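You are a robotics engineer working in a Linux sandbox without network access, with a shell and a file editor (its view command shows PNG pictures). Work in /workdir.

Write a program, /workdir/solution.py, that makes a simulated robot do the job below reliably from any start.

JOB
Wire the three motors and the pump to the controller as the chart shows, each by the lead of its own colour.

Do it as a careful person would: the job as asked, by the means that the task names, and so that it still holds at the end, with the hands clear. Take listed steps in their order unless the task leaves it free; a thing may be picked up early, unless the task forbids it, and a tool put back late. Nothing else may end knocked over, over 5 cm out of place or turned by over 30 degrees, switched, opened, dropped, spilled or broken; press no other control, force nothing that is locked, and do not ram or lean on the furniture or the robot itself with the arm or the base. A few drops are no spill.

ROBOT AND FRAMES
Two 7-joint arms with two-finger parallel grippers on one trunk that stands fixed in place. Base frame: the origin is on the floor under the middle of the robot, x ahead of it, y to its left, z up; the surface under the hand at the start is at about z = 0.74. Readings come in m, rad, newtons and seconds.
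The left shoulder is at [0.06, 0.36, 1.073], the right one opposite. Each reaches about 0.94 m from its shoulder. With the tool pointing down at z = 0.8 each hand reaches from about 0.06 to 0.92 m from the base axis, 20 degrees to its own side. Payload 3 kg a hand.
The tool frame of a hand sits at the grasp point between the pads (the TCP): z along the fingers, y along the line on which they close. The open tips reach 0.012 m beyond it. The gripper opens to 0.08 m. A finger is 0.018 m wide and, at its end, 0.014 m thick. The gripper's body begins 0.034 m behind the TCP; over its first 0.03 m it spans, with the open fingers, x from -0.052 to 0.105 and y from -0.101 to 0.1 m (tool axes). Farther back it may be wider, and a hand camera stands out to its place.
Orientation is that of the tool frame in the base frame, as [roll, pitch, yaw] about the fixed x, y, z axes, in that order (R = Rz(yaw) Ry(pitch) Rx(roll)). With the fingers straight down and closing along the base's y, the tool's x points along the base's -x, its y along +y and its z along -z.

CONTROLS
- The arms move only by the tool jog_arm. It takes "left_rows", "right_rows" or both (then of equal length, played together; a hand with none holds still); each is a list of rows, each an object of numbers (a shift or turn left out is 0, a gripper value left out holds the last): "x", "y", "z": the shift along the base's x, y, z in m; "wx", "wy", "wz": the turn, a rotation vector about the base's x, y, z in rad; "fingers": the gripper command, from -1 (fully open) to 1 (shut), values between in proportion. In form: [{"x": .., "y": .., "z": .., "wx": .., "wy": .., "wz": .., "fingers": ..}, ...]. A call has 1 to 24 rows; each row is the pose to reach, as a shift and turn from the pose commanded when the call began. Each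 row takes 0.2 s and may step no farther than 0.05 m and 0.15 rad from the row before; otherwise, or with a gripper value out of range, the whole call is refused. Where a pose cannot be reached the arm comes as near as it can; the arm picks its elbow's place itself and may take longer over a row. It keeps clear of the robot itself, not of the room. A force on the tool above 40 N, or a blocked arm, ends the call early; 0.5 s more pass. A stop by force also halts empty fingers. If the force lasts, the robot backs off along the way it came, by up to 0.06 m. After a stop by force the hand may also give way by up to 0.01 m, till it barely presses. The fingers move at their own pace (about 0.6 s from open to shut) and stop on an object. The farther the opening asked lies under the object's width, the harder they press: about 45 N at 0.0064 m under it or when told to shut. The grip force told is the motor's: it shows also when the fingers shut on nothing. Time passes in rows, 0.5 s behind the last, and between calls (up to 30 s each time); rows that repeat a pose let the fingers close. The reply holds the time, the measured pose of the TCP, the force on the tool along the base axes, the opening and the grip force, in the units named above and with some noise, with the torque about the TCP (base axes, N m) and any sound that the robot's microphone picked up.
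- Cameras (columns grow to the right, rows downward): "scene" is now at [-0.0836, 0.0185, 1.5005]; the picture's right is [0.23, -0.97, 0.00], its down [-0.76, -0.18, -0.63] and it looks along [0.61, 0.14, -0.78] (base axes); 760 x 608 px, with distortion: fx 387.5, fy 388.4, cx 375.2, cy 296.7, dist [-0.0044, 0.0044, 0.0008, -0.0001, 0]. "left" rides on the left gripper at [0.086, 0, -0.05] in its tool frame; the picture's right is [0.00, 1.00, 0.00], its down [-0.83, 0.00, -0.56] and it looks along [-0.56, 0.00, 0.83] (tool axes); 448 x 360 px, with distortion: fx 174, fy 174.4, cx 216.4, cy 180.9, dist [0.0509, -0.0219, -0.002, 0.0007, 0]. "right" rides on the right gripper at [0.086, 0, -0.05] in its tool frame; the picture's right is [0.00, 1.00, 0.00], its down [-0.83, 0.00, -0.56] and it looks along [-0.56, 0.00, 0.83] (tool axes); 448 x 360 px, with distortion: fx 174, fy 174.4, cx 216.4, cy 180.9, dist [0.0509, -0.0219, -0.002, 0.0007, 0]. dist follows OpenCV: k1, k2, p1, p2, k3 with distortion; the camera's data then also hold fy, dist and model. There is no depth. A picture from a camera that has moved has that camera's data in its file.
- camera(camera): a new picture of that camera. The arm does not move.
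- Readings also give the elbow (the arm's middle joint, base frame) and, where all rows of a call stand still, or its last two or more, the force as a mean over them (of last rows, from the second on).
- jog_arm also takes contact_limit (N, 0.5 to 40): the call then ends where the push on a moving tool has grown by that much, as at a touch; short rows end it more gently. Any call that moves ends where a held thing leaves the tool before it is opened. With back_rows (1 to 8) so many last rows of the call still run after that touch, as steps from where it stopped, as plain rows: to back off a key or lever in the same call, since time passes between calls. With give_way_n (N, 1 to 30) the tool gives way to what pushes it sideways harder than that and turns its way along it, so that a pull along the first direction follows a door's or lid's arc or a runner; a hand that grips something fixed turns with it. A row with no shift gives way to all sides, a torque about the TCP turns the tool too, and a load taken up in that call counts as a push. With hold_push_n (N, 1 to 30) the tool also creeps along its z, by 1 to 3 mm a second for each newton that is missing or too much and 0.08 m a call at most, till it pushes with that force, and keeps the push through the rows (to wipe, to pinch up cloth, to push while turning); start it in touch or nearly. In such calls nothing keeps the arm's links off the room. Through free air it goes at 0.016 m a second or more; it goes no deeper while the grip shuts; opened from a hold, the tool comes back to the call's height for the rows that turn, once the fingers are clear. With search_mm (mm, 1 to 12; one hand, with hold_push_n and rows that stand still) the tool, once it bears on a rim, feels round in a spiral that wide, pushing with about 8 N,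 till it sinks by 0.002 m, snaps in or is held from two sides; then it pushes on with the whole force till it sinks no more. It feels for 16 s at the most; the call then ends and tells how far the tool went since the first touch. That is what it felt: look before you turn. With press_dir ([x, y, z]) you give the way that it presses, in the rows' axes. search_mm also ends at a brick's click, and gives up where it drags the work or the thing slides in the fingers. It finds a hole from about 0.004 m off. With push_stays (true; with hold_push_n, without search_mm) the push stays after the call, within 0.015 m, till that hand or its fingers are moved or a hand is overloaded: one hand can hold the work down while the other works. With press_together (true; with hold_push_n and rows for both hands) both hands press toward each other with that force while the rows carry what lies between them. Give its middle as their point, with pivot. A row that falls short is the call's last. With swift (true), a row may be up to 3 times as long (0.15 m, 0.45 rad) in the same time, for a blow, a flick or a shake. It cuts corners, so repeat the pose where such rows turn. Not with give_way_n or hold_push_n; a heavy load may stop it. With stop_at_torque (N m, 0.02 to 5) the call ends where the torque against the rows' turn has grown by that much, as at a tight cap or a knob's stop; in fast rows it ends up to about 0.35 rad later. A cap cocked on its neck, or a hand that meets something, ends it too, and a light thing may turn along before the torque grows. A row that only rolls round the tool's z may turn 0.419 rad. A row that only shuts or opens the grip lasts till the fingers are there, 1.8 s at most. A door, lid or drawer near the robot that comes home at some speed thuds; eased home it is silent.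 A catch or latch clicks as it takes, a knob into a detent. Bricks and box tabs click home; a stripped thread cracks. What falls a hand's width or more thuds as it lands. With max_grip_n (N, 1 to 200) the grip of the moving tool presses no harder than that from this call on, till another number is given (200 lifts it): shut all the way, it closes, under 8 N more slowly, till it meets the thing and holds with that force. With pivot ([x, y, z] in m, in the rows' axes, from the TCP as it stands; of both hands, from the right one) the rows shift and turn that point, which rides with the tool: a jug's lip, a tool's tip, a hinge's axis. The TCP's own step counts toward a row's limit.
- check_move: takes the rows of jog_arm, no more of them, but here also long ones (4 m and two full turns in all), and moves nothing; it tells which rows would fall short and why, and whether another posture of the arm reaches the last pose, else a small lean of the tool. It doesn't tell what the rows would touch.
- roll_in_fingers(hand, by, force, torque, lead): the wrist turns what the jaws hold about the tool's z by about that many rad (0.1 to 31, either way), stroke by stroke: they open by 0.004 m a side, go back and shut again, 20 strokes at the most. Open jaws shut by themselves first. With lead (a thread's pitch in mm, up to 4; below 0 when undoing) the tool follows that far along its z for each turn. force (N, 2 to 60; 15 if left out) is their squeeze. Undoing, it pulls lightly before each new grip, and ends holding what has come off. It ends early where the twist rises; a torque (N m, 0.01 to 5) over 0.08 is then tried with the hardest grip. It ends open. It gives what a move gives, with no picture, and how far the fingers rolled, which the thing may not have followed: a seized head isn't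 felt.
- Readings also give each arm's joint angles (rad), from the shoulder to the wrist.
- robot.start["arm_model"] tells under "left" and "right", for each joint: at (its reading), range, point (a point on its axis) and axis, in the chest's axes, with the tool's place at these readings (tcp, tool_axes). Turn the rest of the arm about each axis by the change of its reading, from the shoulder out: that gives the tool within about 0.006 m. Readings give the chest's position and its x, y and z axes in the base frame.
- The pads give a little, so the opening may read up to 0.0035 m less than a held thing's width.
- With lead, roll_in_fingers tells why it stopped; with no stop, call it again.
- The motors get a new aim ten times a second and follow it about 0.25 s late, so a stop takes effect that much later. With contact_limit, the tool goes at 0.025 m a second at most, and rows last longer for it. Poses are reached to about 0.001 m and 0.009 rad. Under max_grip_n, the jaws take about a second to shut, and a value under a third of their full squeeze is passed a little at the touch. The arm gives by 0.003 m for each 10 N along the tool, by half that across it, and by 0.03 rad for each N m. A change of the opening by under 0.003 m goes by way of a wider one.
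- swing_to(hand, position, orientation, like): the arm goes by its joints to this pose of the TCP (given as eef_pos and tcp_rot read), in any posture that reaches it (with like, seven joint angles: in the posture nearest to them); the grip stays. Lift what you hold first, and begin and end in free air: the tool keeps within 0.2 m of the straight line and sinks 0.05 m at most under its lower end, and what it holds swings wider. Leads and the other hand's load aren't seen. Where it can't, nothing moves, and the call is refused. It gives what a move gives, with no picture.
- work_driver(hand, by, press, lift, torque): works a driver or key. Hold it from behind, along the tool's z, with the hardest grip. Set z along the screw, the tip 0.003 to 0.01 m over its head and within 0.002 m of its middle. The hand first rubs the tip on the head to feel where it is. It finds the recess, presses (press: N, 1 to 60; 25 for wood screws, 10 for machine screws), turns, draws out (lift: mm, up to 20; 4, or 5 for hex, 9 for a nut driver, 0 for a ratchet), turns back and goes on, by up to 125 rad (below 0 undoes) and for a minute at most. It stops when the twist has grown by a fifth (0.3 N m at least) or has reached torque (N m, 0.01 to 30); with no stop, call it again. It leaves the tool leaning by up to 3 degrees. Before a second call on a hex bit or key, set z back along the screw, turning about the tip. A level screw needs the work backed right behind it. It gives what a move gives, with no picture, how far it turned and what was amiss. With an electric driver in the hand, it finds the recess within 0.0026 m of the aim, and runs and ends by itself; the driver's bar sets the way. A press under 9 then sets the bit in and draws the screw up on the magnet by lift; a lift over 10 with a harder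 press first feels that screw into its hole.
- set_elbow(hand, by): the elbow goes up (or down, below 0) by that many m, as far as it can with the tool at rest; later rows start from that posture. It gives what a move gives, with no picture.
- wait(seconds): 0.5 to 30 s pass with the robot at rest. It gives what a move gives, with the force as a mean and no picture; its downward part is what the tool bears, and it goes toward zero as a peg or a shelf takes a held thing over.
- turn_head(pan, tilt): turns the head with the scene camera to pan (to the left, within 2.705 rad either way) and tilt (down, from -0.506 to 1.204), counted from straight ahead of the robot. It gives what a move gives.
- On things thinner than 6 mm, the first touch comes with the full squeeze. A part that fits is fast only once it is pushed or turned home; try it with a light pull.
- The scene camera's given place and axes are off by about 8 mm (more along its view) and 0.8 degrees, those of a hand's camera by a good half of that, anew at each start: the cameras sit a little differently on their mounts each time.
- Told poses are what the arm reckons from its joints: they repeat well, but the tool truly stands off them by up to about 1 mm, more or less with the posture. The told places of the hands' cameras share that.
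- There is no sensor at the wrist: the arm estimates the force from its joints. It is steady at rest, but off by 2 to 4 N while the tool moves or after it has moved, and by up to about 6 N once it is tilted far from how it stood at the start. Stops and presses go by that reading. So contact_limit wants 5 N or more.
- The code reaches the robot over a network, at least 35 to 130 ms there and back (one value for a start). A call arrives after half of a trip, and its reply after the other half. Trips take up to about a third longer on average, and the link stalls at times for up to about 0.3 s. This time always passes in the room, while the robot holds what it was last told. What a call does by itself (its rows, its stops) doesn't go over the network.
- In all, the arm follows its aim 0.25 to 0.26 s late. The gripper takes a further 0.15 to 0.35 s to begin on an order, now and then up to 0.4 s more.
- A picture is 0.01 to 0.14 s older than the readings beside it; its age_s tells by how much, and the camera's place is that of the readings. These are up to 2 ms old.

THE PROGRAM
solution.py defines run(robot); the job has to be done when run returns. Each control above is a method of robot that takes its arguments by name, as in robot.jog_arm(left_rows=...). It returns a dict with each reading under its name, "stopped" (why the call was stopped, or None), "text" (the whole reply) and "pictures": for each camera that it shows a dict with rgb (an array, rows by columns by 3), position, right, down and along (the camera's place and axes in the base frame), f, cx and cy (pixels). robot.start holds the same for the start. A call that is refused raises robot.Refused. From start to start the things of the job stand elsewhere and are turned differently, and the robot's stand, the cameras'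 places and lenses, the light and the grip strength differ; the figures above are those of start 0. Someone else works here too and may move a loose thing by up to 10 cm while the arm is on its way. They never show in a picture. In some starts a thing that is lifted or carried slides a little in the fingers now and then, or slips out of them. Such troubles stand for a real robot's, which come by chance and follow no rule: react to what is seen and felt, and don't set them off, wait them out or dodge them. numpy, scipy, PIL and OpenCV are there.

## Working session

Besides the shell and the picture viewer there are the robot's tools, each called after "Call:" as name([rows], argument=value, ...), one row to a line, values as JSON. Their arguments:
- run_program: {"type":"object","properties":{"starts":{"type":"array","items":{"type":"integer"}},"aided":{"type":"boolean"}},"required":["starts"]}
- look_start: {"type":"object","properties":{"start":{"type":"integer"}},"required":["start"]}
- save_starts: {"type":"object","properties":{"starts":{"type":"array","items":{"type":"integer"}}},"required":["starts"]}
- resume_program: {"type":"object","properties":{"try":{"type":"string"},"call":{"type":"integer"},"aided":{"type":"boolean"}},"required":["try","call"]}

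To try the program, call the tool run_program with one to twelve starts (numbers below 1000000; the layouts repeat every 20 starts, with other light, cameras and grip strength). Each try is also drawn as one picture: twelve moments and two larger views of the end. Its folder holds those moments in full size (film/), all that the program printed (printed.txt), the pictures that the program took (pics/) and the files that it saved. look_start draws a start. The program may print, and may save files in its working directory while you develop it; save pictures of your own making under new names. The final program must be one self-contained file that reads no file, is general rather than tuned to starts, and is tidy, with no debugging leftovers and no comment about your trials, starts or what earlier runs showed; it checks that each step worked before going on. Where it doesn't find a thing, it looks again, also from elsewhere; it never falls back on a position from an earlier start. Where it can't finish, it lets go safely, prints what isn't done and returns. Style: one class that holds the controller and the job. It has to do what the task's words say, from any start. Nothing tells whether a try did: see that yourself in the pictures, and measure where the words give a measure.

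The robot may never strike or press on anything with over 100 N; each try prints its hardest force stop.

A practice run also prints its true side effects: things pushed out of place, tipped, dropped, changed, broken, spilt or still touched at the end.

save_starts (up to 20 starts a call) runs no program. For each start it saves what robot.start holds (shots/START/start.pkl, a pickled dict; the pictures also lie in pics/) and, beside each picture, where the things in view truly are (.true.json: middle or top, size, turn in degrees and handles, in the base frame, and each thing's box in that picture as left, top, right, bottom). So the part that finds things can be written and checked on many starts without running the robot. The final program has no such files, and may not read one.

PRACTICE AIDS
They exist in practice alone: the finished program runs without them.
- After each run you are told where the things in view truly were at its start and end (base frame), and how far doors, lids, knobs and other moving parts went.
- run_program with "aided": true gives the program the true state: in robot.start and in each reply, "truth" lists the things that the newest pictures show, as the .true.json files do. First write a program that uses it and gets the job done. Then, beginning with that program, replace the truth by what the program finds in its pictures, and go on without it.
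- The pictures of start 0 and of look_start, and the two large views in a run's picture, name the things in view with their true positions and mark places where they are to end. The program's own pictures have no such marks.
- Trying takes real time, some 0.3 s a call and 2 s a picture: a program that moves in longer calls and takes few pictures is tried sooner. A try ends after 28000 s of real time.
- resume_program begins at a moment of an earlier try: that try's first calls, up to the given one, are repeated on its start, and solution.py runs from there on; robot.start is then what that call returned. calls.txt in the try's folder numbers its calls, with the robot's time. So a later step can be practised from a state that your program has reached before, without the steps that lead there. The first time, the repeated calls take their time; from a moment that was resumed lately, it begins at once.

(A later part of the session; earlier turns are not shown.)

```bash
cd /workdir && ls && cat mk.sh && wc -l src/* && cat src/a_vision.py
```

```text
base_dev.py
flt.py
ih.py
lib.py
mk.sh
mont.py
off.py
ov.py
p.sh
pics
runs
shots
show.py
solution.py
src
start0
t1.py
t2.py
t3.py
t4.py
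t5.py
t6.py
v
#!/bin/bash
cd /workdir; cat src/a_vision.py src/b_control.py src/c_job.py src/${1:-x_dev}.py > solution.py; python3 -c "import solution"
  371 src/a_vision.py
  317 src/b_control.py
  359 src/c_job.py
   73 src/x_dev.py
   86 src/x_exp.py
   28 src/x_survey.py
   19 src/x_wrist.py
    4 src/z_run.py
 1257 total
"""Wire the three motors and the pump to the controller, each by the lead of its own colour.

The chart joins every device to the controller socket of the same colour. The program
measures the eight sockets with the hand cameras, calibrating these on the way, and then
takes the plugs one at a time: look, grasp, check the grasp, push home, try with a pull.
A plug that cannot be grasped squarely where it lies is first laid where it can.

A tool pose is the array [x, y, z, yaw, tilt]: at yaw 0 the hand's camera looks along the
base's x, and a positive tilt swings the fingertips ahead. A plug's own x points along its
nose and its y across its width. Lengths are in metres and angles in radians.
"""
import itertools
from operator import attrgetter
from types import SimpleNamespace as Record

import cv2
import numpy as np
from scipy.optimize import least_squares
from scipy.spatial.transform import Rotation

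COLOURS = ("red", "blue", "yellow", "green")
SIDE = {"left": 1, "right": -1}
UP = np.array([0.0, 0.0, 1.0])
ORIGIN = Record(centre=np.zeros(3), axes=np.eye(3))

# The parts, as boxes given by their lowest and highest corner.
BODY = np.array([[-0.012, -0.009, -0.007], [0.012, 0.009, 0.007]])
NOSE = np.array([[0.012, -0.006, -0.003], [0.021, 0.006, 0.003]])
BOOT = np.array([[-0.021, -0.003, -0.003], [-0.012, 0.003, 0.003]])
TAIL = np.array([[-0.08, -0.006, -0.005], [-0.012, 0.006, 0.003]])
FRAME = np.array([[0.0, -0.0131, -0.0111], [0.0, 0.0131, 0.0111]])
SEATED = np.array([[-0.045, -0.009, -0.007], [0.0, 0.009, 0.007]])
DEVICES = np.array([[[-0.012, -0.33, 0.0], [0.3, 0.33, 0.006]], [[0.0, -0.32, 0.0], [0.3, 0.32, 0.075]],
                    [[0.045, -0.32, 0.0], [0.3, 0.32, 0.096]], [[0.085, -1.0, 0.0], [0.3, 1.0, 1.0]]])
BENCH_Z = 0.74
SOCKET_HEIGHT = 0.045
LOOK_HEIGHT = 0.095
LEAD_LENGTH = 0.5
WOOD = np.array([1.0, 0.83, 0.60])


# ---------------------------------------------------------------- geometry

def wrapped(angle):
    return (angle + np.pi) % (2 * np.pi) - np.pi


def heading(yaw):
    return np.array([np.cos(yaw), np.sin(yaw), 0.0])


def yaw_of(vector):
    return np.arctan2(vector[1], vector[0])


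def turned(yaw, pitch=0.0, roll=0.0):
    return Rotation.from_euler("xyz", [roll, pitch, yaw]).as_matrix()


def tool_axes(pose):
    return turned(pose[3], -pose[4]) * [-1, 1, -1]


def shifted(pose, shift):
    return np.r_[pose[:3] + shift, pose[3:]]


def corners(box):
    return np.array(list(itertools.product(*box.T)))


def in_world(thing, points):
    return thing.centre + points @ thing.axes.T


def in_frame(thing, points):
    return (points - thing.centre) @ thing.axes


def nudged(thing, change):
    """A copy of a thing, shifted and turned by six numbers in its own axes."""
    axes = thing.axes @ Rotation.from_rotvec(change[3:]).as_matrix()
    return Record(**{**vars(thing), "centre": in_world(thing, change[:3]), "axes": axes})


def carried(thing, old, new):
    """A copy of a thing that rode along while a frame went from its old place to a new one."""
    return Record(**{**vars(thing), "centre": in_world(new, in_frame(old, thing.centre)),
                     "axes": new.axes @ old.axes.T @ thing.axes})


def apart(one, other):
    return np.linalg.norm(one.centre - other.centre)


def box_distance(box, points):
    return np.linalg.norm(points - np.clip(points, box[0], box[1]), axis=-1)


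def lattice(box, spacing):
    """Points that fill a box."""
    ticks = [np.linspace(a, b, int(np.ceil((b - a) / spacing)) + 1) for a, b in np.transpose(box)]
    return np.stack(np.meshgrid(*ticks, indexing="ij"), -1).reshape(-1, 3)


# ---------------------------------------------------------------- pictures

def camera_frame(picture):
    axes = np.transpose([picture["right"], picture["down"], picture["along"]])
    return Record(centre=np.array(picture["position"], float), axes=Rotation.from_matrix(axes).as_matrix())


def project(view, points):
    seen = in_frame(view, points)
    depth = np.maximum(seen[..., 2], 1e-3)
    x, y = np.clip(seen[..., 0] / depth, -5, 5), np.clip(seen[..., 1] / depth, -5, 5)
    r2 = np.minimum(x * x + y * y, 3.0)
    k1, k2, p1, p2, k3 = view.dist
    gain = 1 + r2 * (k1 + r2 * (k2 + r2 * k3))
    bent = np.stack([x * gain + 2 * p1 * x * y + p2 * (r2 + 2 * x * x),
                     y * gain + 2 * p2 * x * y + p1 * (r2 + 2 * y * y)], -1)
    return bent * np.diag(view.matrix)[:2] + view.matrix[:2, 2]


def ray(view, pixel):
    flat = cv2.undistortPoints(np.array([[pixel]], float), view.matrix, view.dist).ravel()
    return view.axes @ np.r_[flat, 1.0]


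def sample(image, pixels):
    """The image's values at a two-dimensional array of pixels; 0 outside it."""
    return cv2.remap(image, pixels.astype(np.float32), None, cv2.INTER_LINEAR)


def ramp(value, zero, one):
    return np.clip((value - zero) / (one - zero), 0, 1)


def wood_colour(rgb):
    """The colour of the bench in a picture."""
    hue, sat, value = cv2.split(cv2.cvtColor(rgb, cv2.COLOR_RGB2HSV))
    wooden = (hue > 20) & (hue < 50) & (sat > 0.27) & (sat < 0.6) & (value > 0.25)
    return np.median(rgb[wooden], axis=0) if wooden.sum() > 500 else 0.55 * WOOD


def colour_layers(rgb):
    """How much each pixel looks like a lead, the bench, a pale nose or a dark part."""
    hue, sat, value = cv2.split(cv2.cvtColor(cv2.GaussianBlur(rgb, (0, 0), 0.7), cv2.COLOR_RGB2HSV))
    value = value / float(wood_colour(rgb)[0])

    def near(middle, span):
        return ramp(np.abs((hue - middle + 180) % 360 - 180), span + 4, span - 4)

    vivid = ramp(sat * value, 0.07, 0.15)
    layers = {"red": np.minimum(near(357, 18), ramp(sat, 0.38, 0.52)),
              "blue": np.minimum(near(222, 28), ramp(sat, 0.28, 0.44)),
              "green": np.minimum(near(132, 45), ramp(sat, 0.26, 0.42)),
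              "yellow": np.minimum(near(47, 12), ramp(sat * hue / 60, 0.36, 0.48))}
    layers = {colour: np.minimum(layer, vivid) for colour, layer in layers.items()}
    layers["lead"] = np.max(list(layers.values()), axis=0)
    plain = 1 - layers["lead"]
    layers["pale"] = ramp(sat, 0.33, 0.18) * ramp(value, 0.45, 0.7)
    layers["dark"] = ramp(value, 0.7, 0.45) * plain
    layers["wood"] = near(35, 16) * ramp(sat, 0.15, 0.25) * ramp(value, 0.3, 0.42) * plain
    layers["seen"] = np.ones_like(plain)
    return layers


def silhouette(view, thing, shape, grow):
    """A mask of the picture where a convex part of a thing is, grown by so many pixels."""
    pixels = np.int32(np.round(8 * project(view, in_world(thing, shape))))
    mask = cv2.fillConvexPoly(np.zeros(view.rgb.shape[:2], np.uint8), cv2.convexHull(pixels), 1, shift=3)
    return np.float32(cv2.dilate(mask, np.ones((2 * grow + 1,) * 2, np.uint8)))


def outline(view, thing, shape):
    """Evenly spaced points on a convex part's outline, and its normals there in the picture."""
    pixels = project(view, in_world(thing, shape))
    hull = cv2.convexHull(np.float32(pixels), returnPoints=False).ravel()
    hull = np.r_[hull, hull[0]]
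    edges = np.diff(pixels[hull], axis=0)
    lengths = np.linalg.norm(edges, axis=1) + 1e-9
    marks = np.r_[0, np.cumsum(lengths)]
    stops = np.linspace(0, marks[-1], int(np.clip(marks[-1] / 2, 8, 80)) + 2)[1:-1]
    points = np.transpose([np.interp(stops, marks, column) for column in shape[hull].T])
    normals = edges[:, ::-1] * [1, -1] / lengths[:, None]
    return points, normals[np.searchsorted(marks, stops) - 1]


def outline_hits(view, thing, shape, layer, reach, hidden=None):
    """Where a layer of the picture has the edge that belongs to each point of an outline."""
    points, normals = outline(view, thing, shape)
    start = project(view, in_world(thing, points))
    shown = np.ones(len(start), bool) if hidden is None else sample(hidden, start[None])[0] < 0.5

    def across(image, steps):
        return sample(image, start[:, None] + steps[..., None] * normals[:, None])

    steps = np.arange(-reach, reach + 1.5, 0.25)
    inside = across(view.layers[layer], steps[None]) > 0.5
    gaps = np.where(inside[:, :-1] & ~inside[:, 1:], np.abs(steps[:-1] - 0.5), np.inf)
    offsets = steps[gaps.argmin(1)] - 0.25
    for _ in range(3):
        window = offsets[:, None] + np.linspace(-2, 2, 17)
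        profile = across(view.rgb, window)
        outer = profile[:, -3:].mean(1, keepdims=True)
        contrast = profile[:, :3].mean(1, keepdims=True) - outer
        filled = ((profile - outer) * contrast).sum(2) / ((contrast ** 2).sum(2) + 1e-6)
        offsets = offsets + 4.25 * (np.clip(filled, 0, 1).mean(1) - 0.5)
    hits = start + offsets[:, None] * normals
    found = shown & np.isfinite(gaps.min(1)) & (np.abs(offsets) < reach)
    found &= across(view.layers["seen"], window).min(1) > 0.99
    return Record(points=points[found], normals=normals[found], pixels=hits[found], tried=shown.sum())


def edge_misses(view, thing, hits):
    return ((project(view, in_world(thing, hits.points)) - hits.pixels) * hits.normals).sum(1)


def tempered(misses, scale):
    """Residuals in which outliers count for little."""
    return np.sign(misses) * np.sqrt(np.log1p((misses / scale) ** 2))


def plug_shapes():
    """The plug's rounded body, its nose and its tapering boot as sets of points."""
    rounding = np.array([way for way in itertools.product((-1, 0, 1), repeat=3) if any(way)])
    rounding = 0.0012 * rounding / np.linalg.norm(rounding, axis=1, keepdims=True)
    body = (corners(BODY - 0.0012 * np.sign(BODY))[:, None] + rounding).reshape(-1, 3)
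    boot = [[x, radius * np.cos(angle), radius * np.sin(angle)]
            for x, radius in ((-0.012, 0.0038), (-0.021, 0.0026)) for angle in np.radians(range(0, 360, 30))]
    return body, corners(NOSE), np.array(boot)


def fit_plug(view, plug, freedom):
    """Move a plug until its outlines fit the picture; `fit` is the share of them that does."""
    change, freedom = np.zeros(6), np.array(freedom)
    body, nose, boot = plug_shapes()
    parts = [(boot, "dark"), (body, plug.colour), (nose, "pale")]
    if in_frame(plug, view.centre)[0] > 0:
        parts.reverse()

    def misses(change, all_hits):
        moved = nudged(plug, change * freedom)
        return np.concatenate([edge_misses(view, moved, hits) for hits in all_hits])

    for reach in (5, 3, 1.5):
        moved = nudged(plug, change * freedom)
        all_hits, nearer = [], np.zeros_like(view.layers["seen"])
        for shape, layer in parts:
            all_hits.append(outline_hits(view, moved, shape, layer, reach, hidden=nearer))
            nearer += silhouette(view, moved, shape, 1)
        change = least_squares(lambda x: np.r_[tempered(misses(x, all_hits), reach / 2), x], change).x
    fitted = nudged(plug, change * freedom)
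    fitted.fit = (np.abs(misses(change, all_hits)) < 0.8).sum() / sum(hits.tried for hits in all_hits)
    return fitted


def plug_stencil(axes, sight, size):
    """Weights on the lead, pale and dark layers that a plug leaves in a millimetre plan."""
    def shadow(box):
        points = corners(box) @ axes.T
        flat = (points - np.outer(points[:, 2] / sight[2], sight))[:, 1::-1] * 1000 + size // 2
        image = np.zeros((size, size), np.uint8)
        return cv2.fillConvexPoly(image, cv2.convexHull(np.int32(np.round(flat * 8))), 1, shift=3) > 0

    body, nose, boot = shadow(BODY - 0.0004 * np.sign(BODY)), shadow(NOSE), shadow(BOOT)
    if axes[:, 0] @ sight < 0:
        body, boot = body & ~nose, boot & ~body
    else:
        body, nose = body & ~boot, nose & ~body
    rim = (cv2.dilate(np.uint8(body), np.ones((7, 7), np.uint8)) > 0) & ~body
    return np.dstack([body / body.sum() - 0.5 * rim / rim.sum(),
                      0.5 * (nose - 0.5 * boot) / max(nose.sum(), 50),
                      0.3 * (boot - 0.2 * nose) / max(boot.sum(), 30)]).astype(np.float32)


def match_plug(view, colour, near, span):
    """The lying plug that best explains the picture within span millimetres of a point."""
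    size = 65
    ticks = np.arange(-(size // 2) - span, size // 2 + span + 1) / 1000
    grid = near + np.stack(np.meshgrid(ticks, ticks, [0.0], indexing="ij"), -1)[:, :, 0]
    plan = sample(np.dstack([view.layers[name] for name in (colour, "pale", "dark")]), project(view, grid))

    def best_at(yaw):
        scores = cv2.matchTemplate(plan, plug_stencil(turned(yaw), near - view.centre, size), cv2.TM_CCORR)
        _, score, _, (column, row) = cv2.minMaxLoc(scores)
        return Record(colour=colour, centre=grid[row + size // 2, column + size // 2], axes=turned(yaw),
                      yaw=wrapped(yaw), score=score, view=view)

    rough = max(map(best_at, np.radians(np.arange(0, 360, 12))), key=attrgetter("score"))
    return max(map(best_at, rough.yaw + np.radians(np.arange(-8, 9, 2))), key=attrgetter("score"))


def find_plugs(view, grid):
    """The plugs that lie within a millimetre grid of points at their height."""
    pixels, plugs = project(view, grid), []
    for colour in COLOURS:
        mask = np.uint8(sample(view.layers[colour], pixels) > 0.5)
        thickness = cv2.distanceTransform(np.pad(mask, 1), cv2.DIST_L2, 5)[1:-1, 1:-1].copy()
        for _ in range(5):
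            _, thickest, _, (column, row) = cv2.minMaxLoc(thickness)
            if thickest < 4.2:
                break
            cv2.circle(thickness, (column, row), 15, 0, -1)
            plugs.append(match_plug(view, colour, grid[row, column], 10))
    return plugs


def stray_cables(plug):
    """The leads in the plug's picture, less the plug itself and the cable right behind it."""
    own = sum(silhouette(plug.view, plug, corners(box), 3) for box in (BODY, TAIL))
    return plug.view.layers["lead"] - plug.view.layers[plug.colour] * np.minimum(own, 1)


def frame_blobs(view):
    """Coloured patches of a socket's size on a dark face."""
    blobs = []
    for colour in COLOURS:
        mask = np.uint8(view.layers[colour] > 0.5)
        for contour in cv2.findContours(mask, cv2.RETR_EXTERNAL, cv2.CHAIN_APPROX_NONE)[0]:
            if len(contour) < 12:
                continue
            patch = cv2.fillConvexPoly(np.zeros_like(mask), cv2.convexHull(contour), 1)
            rim = cv2.dilate(patch, np.ones((7, 7), np.uint8)) > cv2.dilate(patch, np.ones((3, 3), np.uint8))
            pixel = np.argwhere(patch).mean(0)[::-1]
            sight = ray(view, pixel)
            if view.layers["dark"][rim].mean() < 0.7 or sight[2] > -0.05:
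                continue
            centre = view.centre + sight * (BENCH_Z + SOCKET_HEIGHT - view.centre[2]) / sight[2]
            outline = cv2.convexHull(np.float32(project(view, centre + corners(FRAME))))
            shared = cv2.intersectConvexConvex(outline, np.float32(cv2.convexHull(contour)))[0]
            if shared > 0.35 * max(cv2.contourArea(outline), patch.sum()):
                blobs.append(Record(colour=colour, centre=centre, pixel=pixel))
    return blobs


def adjust(views, sockets):
    """Solve for a camera's error on its mount and for the sockets' places together."""
    freedom = np.r_[[0.003] * 3, [0.006] * 3, [0.03] * 3 * len(sockets)]

    def state(x):
        x = x * freedom
        return ([nudged(view, x[:6]) for view in views],
                [nudged(socket, np.r_[shift, 0, 0, 0]) for socket, shift in zip(sockets, x[6:].reshape(-1, 3))])

    def blob_residuals(x, pairs):
        cameras, frames = state(x)
        misses = [project(cameras[i], frames[j].centre) - pixel for i, j, pixel in pairs]
        return np.r_[6 * tempered(np.ravel(misses), 4.0), x]

    def edge_residuals(x, pairs):
        cameras, frames = state(x)
        misses = [tempered(edge_misses(cameras[i], frames[j], hits), 0.6) for i, j, hits in pairs]
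        return np.concatenate(misses + [x])

    pairs = [(i, j, blob.pixel) for i, view in enumerate(views) for blob in frame_blobs(view)
             for j, socket in enumerate(sockets)
             if blob.colour == socket.colour and np.linalg.norm(blob.centre - socket.centre) < 0.08]
    x = least_squares(blob_residuals, np.zeros(len(freedom)), args=(pairs,)).x
    for reach in (3, 1.5):
        cameras, frames = state(x)
        pairs = [(i, j, outline_hits(camera, frame, corners(FRAME), frame.colour, reach))
                 for i, camera in enumerate(cameras) for j, frame in enumerate(frames)
                 if np.linalg.norm(frame.centre - camera.centre) < 0.33]
        pairs = [(i, j, hits) for i, j, hits in pairs if len(hits.points) > 0.6 * hits.tried]
        x = least_squares(edge_residuals, x, args=(pairs,), max_nfev=15).x
    sightings = [sum(j == index for _, j, _ in pairs) for index in range(len(sockets))]
    return (x * freedom)[:6], [frame.centre for frame in state(x)[1]], sightings
```

```bash
cd /workdir && cat src/b_control.py src/x_dev.py src/z_run.py
```

```text
# ---------------------------------------------------------------- the hand

# Points on the gripper's body, its camera and one finger, in the tool frame.
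PALM = np.vstack([lattice([[-0.021, -0.102, -0.034], [0.021, 0.102, -0.034]], 0.012),
                  lattice([[-0.032, -0.104, -0.064], [0.032, 0.104, -0.064]], 0.07),
                  lattice([[-0.052, -0.016, -0.064], [-0.021, 0.016, -0.034]], 0.016),
                  lattice([[0.077, -0.012, -0.056], [0.095, 0.012, -0.044]], 0.012),
                  lattice([[0.033, -0.012, -0.059], [0.105, 0.012, -0.059]], 0.012)])
FINGER = np.vstack([lattice([[-0.009, 0.0, 0.0], [0.009, 0.014, 0.012]], 0.007),
                    lattice([[-0.01, 0.0, -0.026], [0.01, 0.026, -0.013]], 0.013)])
WRIST_RANGE = 2.85


def both_fingers(points, opening):
    one = points + [0, opening / 2, 0]
    return np.vstack([one, one * [1, -1, 1]])


def tool_frame(pose):
    return Record(centre=pose[:3], axes=tool_axes(pose))


def is_clear(pose, opening, obstacles, margin=0.0):
    """Whether the hand at a pose keeps off all obstacles, given as pairs of a frame and a box."""
    points = in_world(tool_frame(pose), np.vstack([PALM, both_fingers(FINGER, opening)]))
    margins = margin + np.where(np.arange(len(points)) < len(PALM), 0.005, 0.002)
    return all((box_distance(box, in_frame(thing, points)) > margins).all() for thing, box in obstacles)


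def tip_depth(tilt):
    """How far the fingertips reach below the TCP."""
    return 0.012 * np.cos(tilt) + 0.009 * abs(np.sin(tilt))


def shoulder(hand):
    return np.array([0.06, 0.36 * SIDE[hand], 1.073])


def spare_reach(hand, pose):
    """How much farther the arm could comfortably stretch at a pose."""
    along = tool_axes(pose)[:, 2]
    span = pose[:3] - 0.207 * along - shoulder(hand)
    across = np.linalg.norm(span - (span @ along) * along) - 0.088
    return 0.695 - np.hypot(across, span @ along)


def wrist_middle(hand, point):
    return yaw_of(point - shoulder(hand)) - 0.785 * SIDE[hand]


def wrist_yaw(hand, point, yaw):
    """The same direction as yaw within the wrist's range, or None."""
    turn = wrapped(yaw - wrist_middle(hand, point))
    return wrist_middle(hand, point) + turn if abs(turn) < WRIST_RANGE else None


def within_reach(hand, pose):
    """The pose, drawn toward the shoulder and turned back as far as need be."""
    for _ in range(100):
        if spare_reach(hand, pose) > 0:
            break
        pose = shifted(pose, 0.005 * heading(yaw_of(shoulder(hand) - pose[:3])))
    middle = wrist_middle(hand, pose[:3])
    return np.r_[pose[:3], np.clip(pose[3], middle - WRIST_RANGE, middle + WRIST_RANGE), pose[4]]


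def make_grip(turn, skew, tilt, along, floor, opening, widths, cost):
    """A way to hold a lying plug.

    The tool is turned from the nose by `turn` plus `skew` and stands `along` the plug from
    its middle, with the fingertips `floor` over the bench. The fingers come down at
    `opening`, and a good hold reads an opening within `widths`.
    """
    sweep = lattice([[-0.009, 0, 0.012], [0.009, 0.004 + opening / 2, 0.012]], 0.003)
    return Record(turn=turn, skew=skew, tilt=tilt, along=along, floor=floor, opening=opening,
                  widths=widths, cost=cost, soles=both_fingers(sweep, 0.02))


def square_grips(skews=(0,), floors=(0.002,), openings=(0.034,), setbacks=(0,)):
    """Grips across the plug's width that leave its nose free, the best first."""
    grips = []
    stances = ((0, 0.0, 0), (0, 0.25, 0.3), (0, 0.45, 2.0), (np.pi, -0.3, 0.8), (np.pi, -0.45, 1.6))
    for (turn, tilt, cost), skew, floor, opening, back in itertools.product(stances, skews, floors, openings, setbacks):
        along = 0.008 - back - 0.012 * abs(np.sin(tilt)) - 0.009 * np.cos(tilt)
        cost += 5 * abs(skew) + (300 + 1000 * abs(tilt)) * (floor - 0.002) + 80 * (0.034 - opening) + 250 * back
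        grips.append(make_grip(turn, skew, tilt, along, floor, opening, (0.0155, 0.0195), cost))
    return sorted(grips, key=attrgetter("cost"))


def pinching_grips():
    """Grips that serve only to move a plug: by its length, or by two opposite corners."""
    grips = []
    for turn, tilt in itertools.product((np.pi / 2, -np.pi / 2), (0, 0.3, -0.3, 0.55, -0.55)):
        for skew, opening in itertools.product((0, 0.18, -0.18), (0.038, 0.031)):
            cost = 2 + abs(tilt) + 5 * abs(skew) + 60 * (0.038 - opening)
            grips.append(make_grip(turn, skew, tilt, 0, 0.0112 - 0.003 * abs(tilt), opening, (0.021, 0.03), cost))
        for skew, floor in itertools.product((0.5, -0.5, 0.7, -0.7), (0.002, 0.0045)):
            grips.append(make_grip(turn, skew, tilt, 0.004, floor, 0.052, (0.0155, 0.04), 4 + abs(tilt) + 200 * floor))
    return grips


def grip_pose(hand, plug, grip):
    """The tool pose for a grip on a level plug, or None where the arm cannot take it."""
    point = plug.centre + grip.along * heading(plug.yaw) + (grip.floor + tip_depth(grip.tilt) + BODY[0, 2]) * UP
    yaw = wrist_yaw(hand, point, plug.yaw + grip.turn + grip.skew)
    if yaw is not None and spare_reach(hand, np.r_[point, yaw, grip.tilt]) > 0:
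        return np.r_[point, yaw, grip.tilt]
    return None


PLAIN_GRIPS = square_grips()
SQUARE_GRIPS = square_grips((0, 0.17, -0.17, 0.3, -0.3), (0.002, 0.005), (0.034, 0.028, 0.024), (0, 0.004))
CARRYING_GRIPS = sorted(SQUARE_GRIPS + pinching_grips(), key=attrgetter("cost"))


class Wiring:
    """The arms' controller and the wiring job."""

    def __init__(self, robot):
        self.robot = robot
        self.reply = robot.start
        self.pose = {hand: np.zeros(5) for hand in SIDE}
        self.axes = {}
        for hand in SIDE:
            self.adopt_measured(hand)
        self.mount = {camera: np.zeros(6) for camera in robot.start["pictures"]}
        self.balance = {}
        self.sounds = []
        self.stand = None
        self.inward = None
        self.sockets = []
        self.active = None
        self.plugs = []
        self.overview = None
        self.handled = dict.fromkeys(COLOURS, 0)

    # ------------------------------------------------------------ control

    def tool(self, hand):
        """The measured tool frame."""
        return Record(centre=np.array(self.reply[hand + "_eef_pos"]),
                      axes=Rotation.from_euler("xyz", self.reply[hand + "_tcp_rot"]).as_matrix())

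    def opening(self, hand):
        return self.reply[hand + "_opening"]

    def adopt_measured(self, hand):
        tool = self.tool(hand)
        ahead, yaw = -tool.axes[:, 0], self.pose[hand][3]
        self.pose[hand] = np.r_[tool.centre, yaw + wrapped(yaw_of(ahead) - yaw), np.arcsin(ahead[2])]
        self.axes[hand] = tool.axes

    def jog(self, hand, poses, opening=None, **options):
        """Play poses as the rows of one call; true if nothing stopped it."""
        rows = []
        for pose in poses:
            turn = Rotation.from_matrix(tool_axes(pose) @ self.axes[hand].T).as_rotvec()
            values = np.r_[pose[:3] - self.pose[hand][:3], turn].tolist()
            rows.append(dict(zip(("x", "y", "z", "wx", "wy", "wz"), values)))
            if opening is not None:
                rows[-1]["fingers"] = float(np.clip(1 - opening / 0.04, -1, 1))
        self.reply = self.robot.jog_arm(**{hand + "_rows": rows}, **options)
        self.sounds += [line for line in self.reply["text"].splitlines() if line.startswith("heard")]
        if self.reply["stopped"] or "hold_push_n" in options:
            self.adopt_measured(hand)
        else:
            self.pose[hand], self.axes[hand] = np.array(poses[-1]), tool_axes(poses[-1])
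        return not self.reply["stopped"]

    def move(self, hand, *waypoints, speed=0.2, **options):
        """Go through the waypoints in straight lines; true if nothing stopped the arm."""
        poses = [self.pose[hand]]
        for goal in waypoints:
            change = goal - poses[-1]
            rows = max(np.linalg.norm(change[:3]) / (0.2 * speed), np.linalg.norm(change[3:]) / 0.12, 1)
            poses += list(np.linspace(poses[-1], goal, int(np.ceil(rows)) + 1)[1:])
        return all(self.jog(hand, poses[first:first + 22], **options) for first in range(1, len(poses), 22))

    def is_off(self, hand):
        """Whether the measured pose differs noticeably from the one asked for."""
        tool = self.tool(hand)
        return (np.linalg.norm(tool.centre - self.pose[hand][:3]) > 0.0007
                or Rotation.from_matrix(tool.axes.T @ self.axes[hand]).magnitude() > 0.01)

    def glide(self, hand, *waypoints, **options):
        """A move through free air that ends at rest and on its goal."""
        if not self.move(hand, *waypoints, **options):
            return False
        if self.is_off(hand):
            self.reply = self.robot.wait(seconds=0.5)
        if self.is_off(hand):
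            self.adopt_measured(hand)
            return self.move(hand, waypoints[-1], speed=0.05)
        return True

    def travel(self, hand, goal, height=0.105, **options):
        """Go to a pose by a way that keeps above the leads and the devices."""
        start = self.pose[hand]
        way = [np.r_[pose[:2], max(pose[2], BENCH_Z + height), pose[3:]] for pose in (start, goal)]
        return self.glide(hand, *way, goal, **options)

    def rise(self, hand, height, **options):
        return self.glide(hand, shifted(self.pose[hand], height * UP), speed=0.06, **options)

    def grip(self, hand, opening, force=200):
        return self.jog(hand, [self.pose[hand]], opening, max_grip_n=force)

    def park(self, hand):
        self.travel(hand, np.array([0.36, 0.58 * SIDE[hand], BENCH_Z + 0.27, 0, 0]))

    def use(self, hand):
        """Give the bench to one hand."""
        if self.active != hand:
            self.park("left" if hand == "right" else "right")
            self.active = hand

    def heard(self, sound):
        return any(sound in line for line in self.sounds)

    def look(self, camera):
        picture = self.robot.camera(camera=camera)["pictures"][camera]
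        rgb = picture["rgb"].astype(np.float32) / 255
        if camera not in self.balance:
            gains = WOOD / wood_colour(rgb)
            self.balance[camera] = np.float32(gains / gains[1])
        rgb *= self.balance[camera]
        matrix = np.array([[picture["f"], 0, picture["cx"]],
                           [0, picture.get("fy", picture["f"]), picture["cy"]], [0, 0, 1.0]])
        view = Record(rgb=rgb, layers=colour_layers(rgb), matrix=matrix,
                      dist=np.array(picture.get("dist", np.zeros(5)), float), **vars(camera_frame(picture)))
        return nudged(view, self.mount[camera])

    def look_from(self, hand, pose):
        self.travel(hand, within_reach(hand, pose), opening=0.08)
        return self.look(hand)

    # ------------------------------------------------------------ the sockets

    def at_stand(self, gap, left, height, yaw=0.0, tilt=0.0):
        """A tool pose by its gap to the sockets' faces, its place along them and its height."""
        point = in_world(self.stand, np.array([-gap, left, height]))
        return np.r_[point, yaw + yaw_of(self.stand.axes[:, 0]), tilt]

    def set_stand(self):
        """Lay the stand's frame on the bench under the sockets, with x leading into them."""
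        centres = np.array([socket.centre for socket in self.sockets])
        slope = np.polyfit(centres[:, 1], centres[:, 0], 1)[0]
        self.stand = Record(centre=centres.mean(0) - SOCKET_HEIGHT * UP, axes=turned(-np.arctan(slope)))
        self.inward = self.stand.axes[:, 0]
        for socket in self.sockets:
            socket.axes = self.stand.axes

    @staticmethod
    def socket_row(blobs):
        """Two sockets of each colour among the blobs that stand in one row, from right to left."""
        centres = np.array([blob.centre for blob in blobs])
        row = []
        for a, b in itertools.combinations(centres, 2):
            if abs(a[1] - b[1]) > max(0.2, 2 * abs(a[0] - b[0])):
                off = np.abs((centres - a) @ heading(yaw_of(b - a) + np.pi / 2))
                row = max(row, [blob for blob, miss in zip(blobs, off) if miss < 0.03], key=len)
        sockets = []
        for colour in COLOURS:
            rest = np.array([blob.centre for blob in row if blob.colour == colour])
            for _ in range(2):
                if not len(rest):
                    return []
                apart = np.abs(rest[:, 1, None] - rest[:, 1])
                apart = apart[(apart < 0.025).sum(1).argmax()]
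                sockets.append(Record(colour=colour, centre=np.median(rest[apart < 0.025], axis=0),
                                      places={}, filled=False))
                rest = rest[apart > 0.06]
        return sorted(sockets, key=lambda socket: socket.centre[1])

    def find_stand(self):
        blobs = []
        for x, y, height in ((0.47, 0.16, 0.17), (0.53, 0.24, 0.15), (0.42, 0.05, 0.15), (0.55, 0.05, 0.2)):
            for hand, side in SIDE.items():
                self.use(hand)
                blobs += frame_blobs(self.look_from(hand, np.array([x, side * y, BENCH_Z + height, 0, 0.45])))
            self.sockets = self.socket_row(blobs)
            if self.sockets:
                self.set_stand()
                return True
        return False

    def measure_sockets(self, hand):
        """Calibrate a hand's camera and measure the sockets that this hand can serve."""
        self.use(hand)
        side = SIDE[hand]
        ordered = self.sockets[::side]
        outer = np.mean([in_frame(self.stand, socket.centre)[1] for socket in ordered[6:]])
        views = []
        for aside in (0.0, 0.03, -0.03):
            for gap, left, height, yaw, tilt in (
                    (0.10, outer, 0.13, 0, 0.1), (0.08, outer, 0.09, -0.3 * side, 0.45),
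                    (0.09, 0.07 * side, 0.12, -0.8 * side, 0.25), (0.08, 0, 0.085, 0, 0.5),
                    (0.07, 0, 0.13, 0, -0.1), (0.09, -0.04 * side, 0.12, 0.8 * side, 0.25)):
                views.append(self.look_from(hand, self.at_stand(gap, left + aside, height, yaw, tilt)))
            mount, centres, sightings = adjust(views, ordered)
            if min(sightings[2:]) >= 2:
                self.mount[hand] = mount
                for socket, centre in zip(ordered[2:], centres[2:]):
                    socket.places[hand] = centre
                return True
        return False

    def survey_stand(self):
        for _ in range(2):
            self.mount = dict.fromkeys(self.mount, np.zeros(6))
            if self.find_stand() and all(self.measure_sockets(hand) for hand in ("right", "left")):
                for socket in self.sockets:
                    socket.centre = np.mean(list(socket.places.values()), axis=0)
                self.set_stand()
                return True
        return False



import pickle,time
class Dev(Wiring):
    def log(s,*a): print('#%d'%s.n,*a)
    def __init__(s,robot):
        s.n=0;s.truth=None;s.notes=[];s.quiet=False;s.marks=[];s.fmax=0
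        class P:
            def __getattr__(_,k):
                f=getattr(robot,k)
                if not callable(f) or k=='Refused': return f
                def g(**kw):
                    r=f(**kw);s.n+=1
                    if r.get('truth'): s.truth=r['truth']
                    hs=[l[:150] for l in r['text'].splitlines() if l.startswith('heard') or 'short' in l]
                    st=str(r['stopped']).split('): ',1)[-1][:45]
                    if (r['stopped'] or hs) and not (s.quiet and (st[:20] in 'the force on the tool changed|it sank and bears again' or st=='None') and hs in ([],['heard: snap'])): s.log('   ~',st,hs,s.rel(np.array(r[s.active+'_eef_pos']),3) if s.stand and s.active+'_eef_pos' in r else '')
                    return r
                return g
        super().__init__(P())
    def rel(s,p,n=2): return '('+','.join('%.0f'%x for x in (in_frame(s.stand,p[:3])*[-1e3,1e3,1e3])[:n])+')'
    def ps(s,p): return '%s%s%.0f'%(p.colour[0],s.rel(p.centre),np.degrees(p.yaw))+('/%.2f'%p.score if p.score<1.2 else '')
    def true(s,c,p):
        T=[t for t in s.truth or [] if t['name']==c+' plug']
        return min(T,key=lambda t:np.linalg.norm(t['centre']-p)) if T else None
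    def survey_stand(s):
        ok=super().survey_stand()
        if ok: s.log('stand',s.stand.centre,np.degrees(yaw_of(s.stand.axes[:,0])).round(2),'L-R',np.mean([k.places['left']-k.places['right'] for k in s.sockets[2:6]],0)*1e3)
        return ok
    def survey_plugs(s):
        n=s.n;super().survey_plugs();s.marks.append(n);s.log('S',' '.join(map(s.ps,sorted(s.plugs,key=lambda p:p.colour))),'' if len(s.plugs)==len(s.open_sockets()) else 'MISSING')
    def close_on(s,g,entry):
        ok=super().close_on(g,entry)
        s.log(' grasp %s t%.0f s%.2f ti%.2f al%.0f fl%.0f op%.0f c%.1f e%.0f'%(g.hand[0],np.degrees(g.grip.turn),g.grip.skew,g.grip.tilt,g.grip.along*1e3,g.grip.floor*1e3,g.grip.opening*1e3,getattr(g,'cost',0),(entry-g.pose)[:3]@heading(g.pose[3])*1e3),s.rel(g.pose),'%.1f'%(s.opening(g.hand)*1e3) if ok else 'FAILED %.1f'%s.shut);return ok
    shut=0
    def grip(s,hand,opening,**k):
        r=super().grip(hand,opening,**k)
        if opening==0: s.shut=s.opening(hand)*1e3
        return r
    def pick(s,plug,socket=None):
        s.shut=-1;g=super().pick(plug,socket)
        if not g: s.log(' pick FAILED',s.ps(plug))
        return g
    def find_again(s,view,plug):
        ok=super().find_again(view,plug)
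        if not ok: s.log(' not seen')
        return ok
    def lay_down(s,grasp,pose,*a):
        s.log(' lay',s.rel(pose));return super().lay_down(grasp,pose,*a)
    def lay_out(s,grasp,socket):
        s.log(' layout',s.rel(s.landing(s.mate(socket))));return super().lay_out(grasp,socket)
    def begin_again(s,socket):
        s.log(' UNPLUG',socket.colour);return super().begin_again(socket)
    def note(s,socket,meant,first,now,change):
        m=carried(meant,ORIGIN,s.tool(s.active));t=s.true(socket.colour,m.centre)
        s.info='fit %.2f %.2f ch %s %.0f'%(first.fit,now.fit,(change[:3]*1e3).round(1),np.degrees(change[4]))+(' true %s %d'%((in_frame(m,np.array(t['centre']))*1e3).round(1),90-t.get('tilt',0)) if t else '')
    def true_seat(s,*a):
        s.info='nofit';r=super().true_seat(*a)
        if r is None: s.log('  SLID',s.info)
        return r
    def push_home(s,hand,seat,*a):
        s.quiet=True;ok=super().push_home(hand,seat,*a);s.quiet=False;s.log('  push','' if ok else 'FAILED',((s.tool(hand).centre-seat[:3])*1e3).round(1),s.info);return ok
    def run(s):
        try: super().run()
        finally:
            for k in s.sockets: vars(k).pop('grasp',0)
            pickle.dump(dict(marks=s.marks,mount=s.mount,balance=s.balance,stand=s.stand,sockets=s.sockets),open('data.pkl','wb'))
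            s.log('end');print(' '*2500)


def run(robot):
    np.set_printoptions(precision=3,suppress=True,linewidth=200)
    Dev(robot).run()


def run(robot):
    Wiring(robot).run()
```

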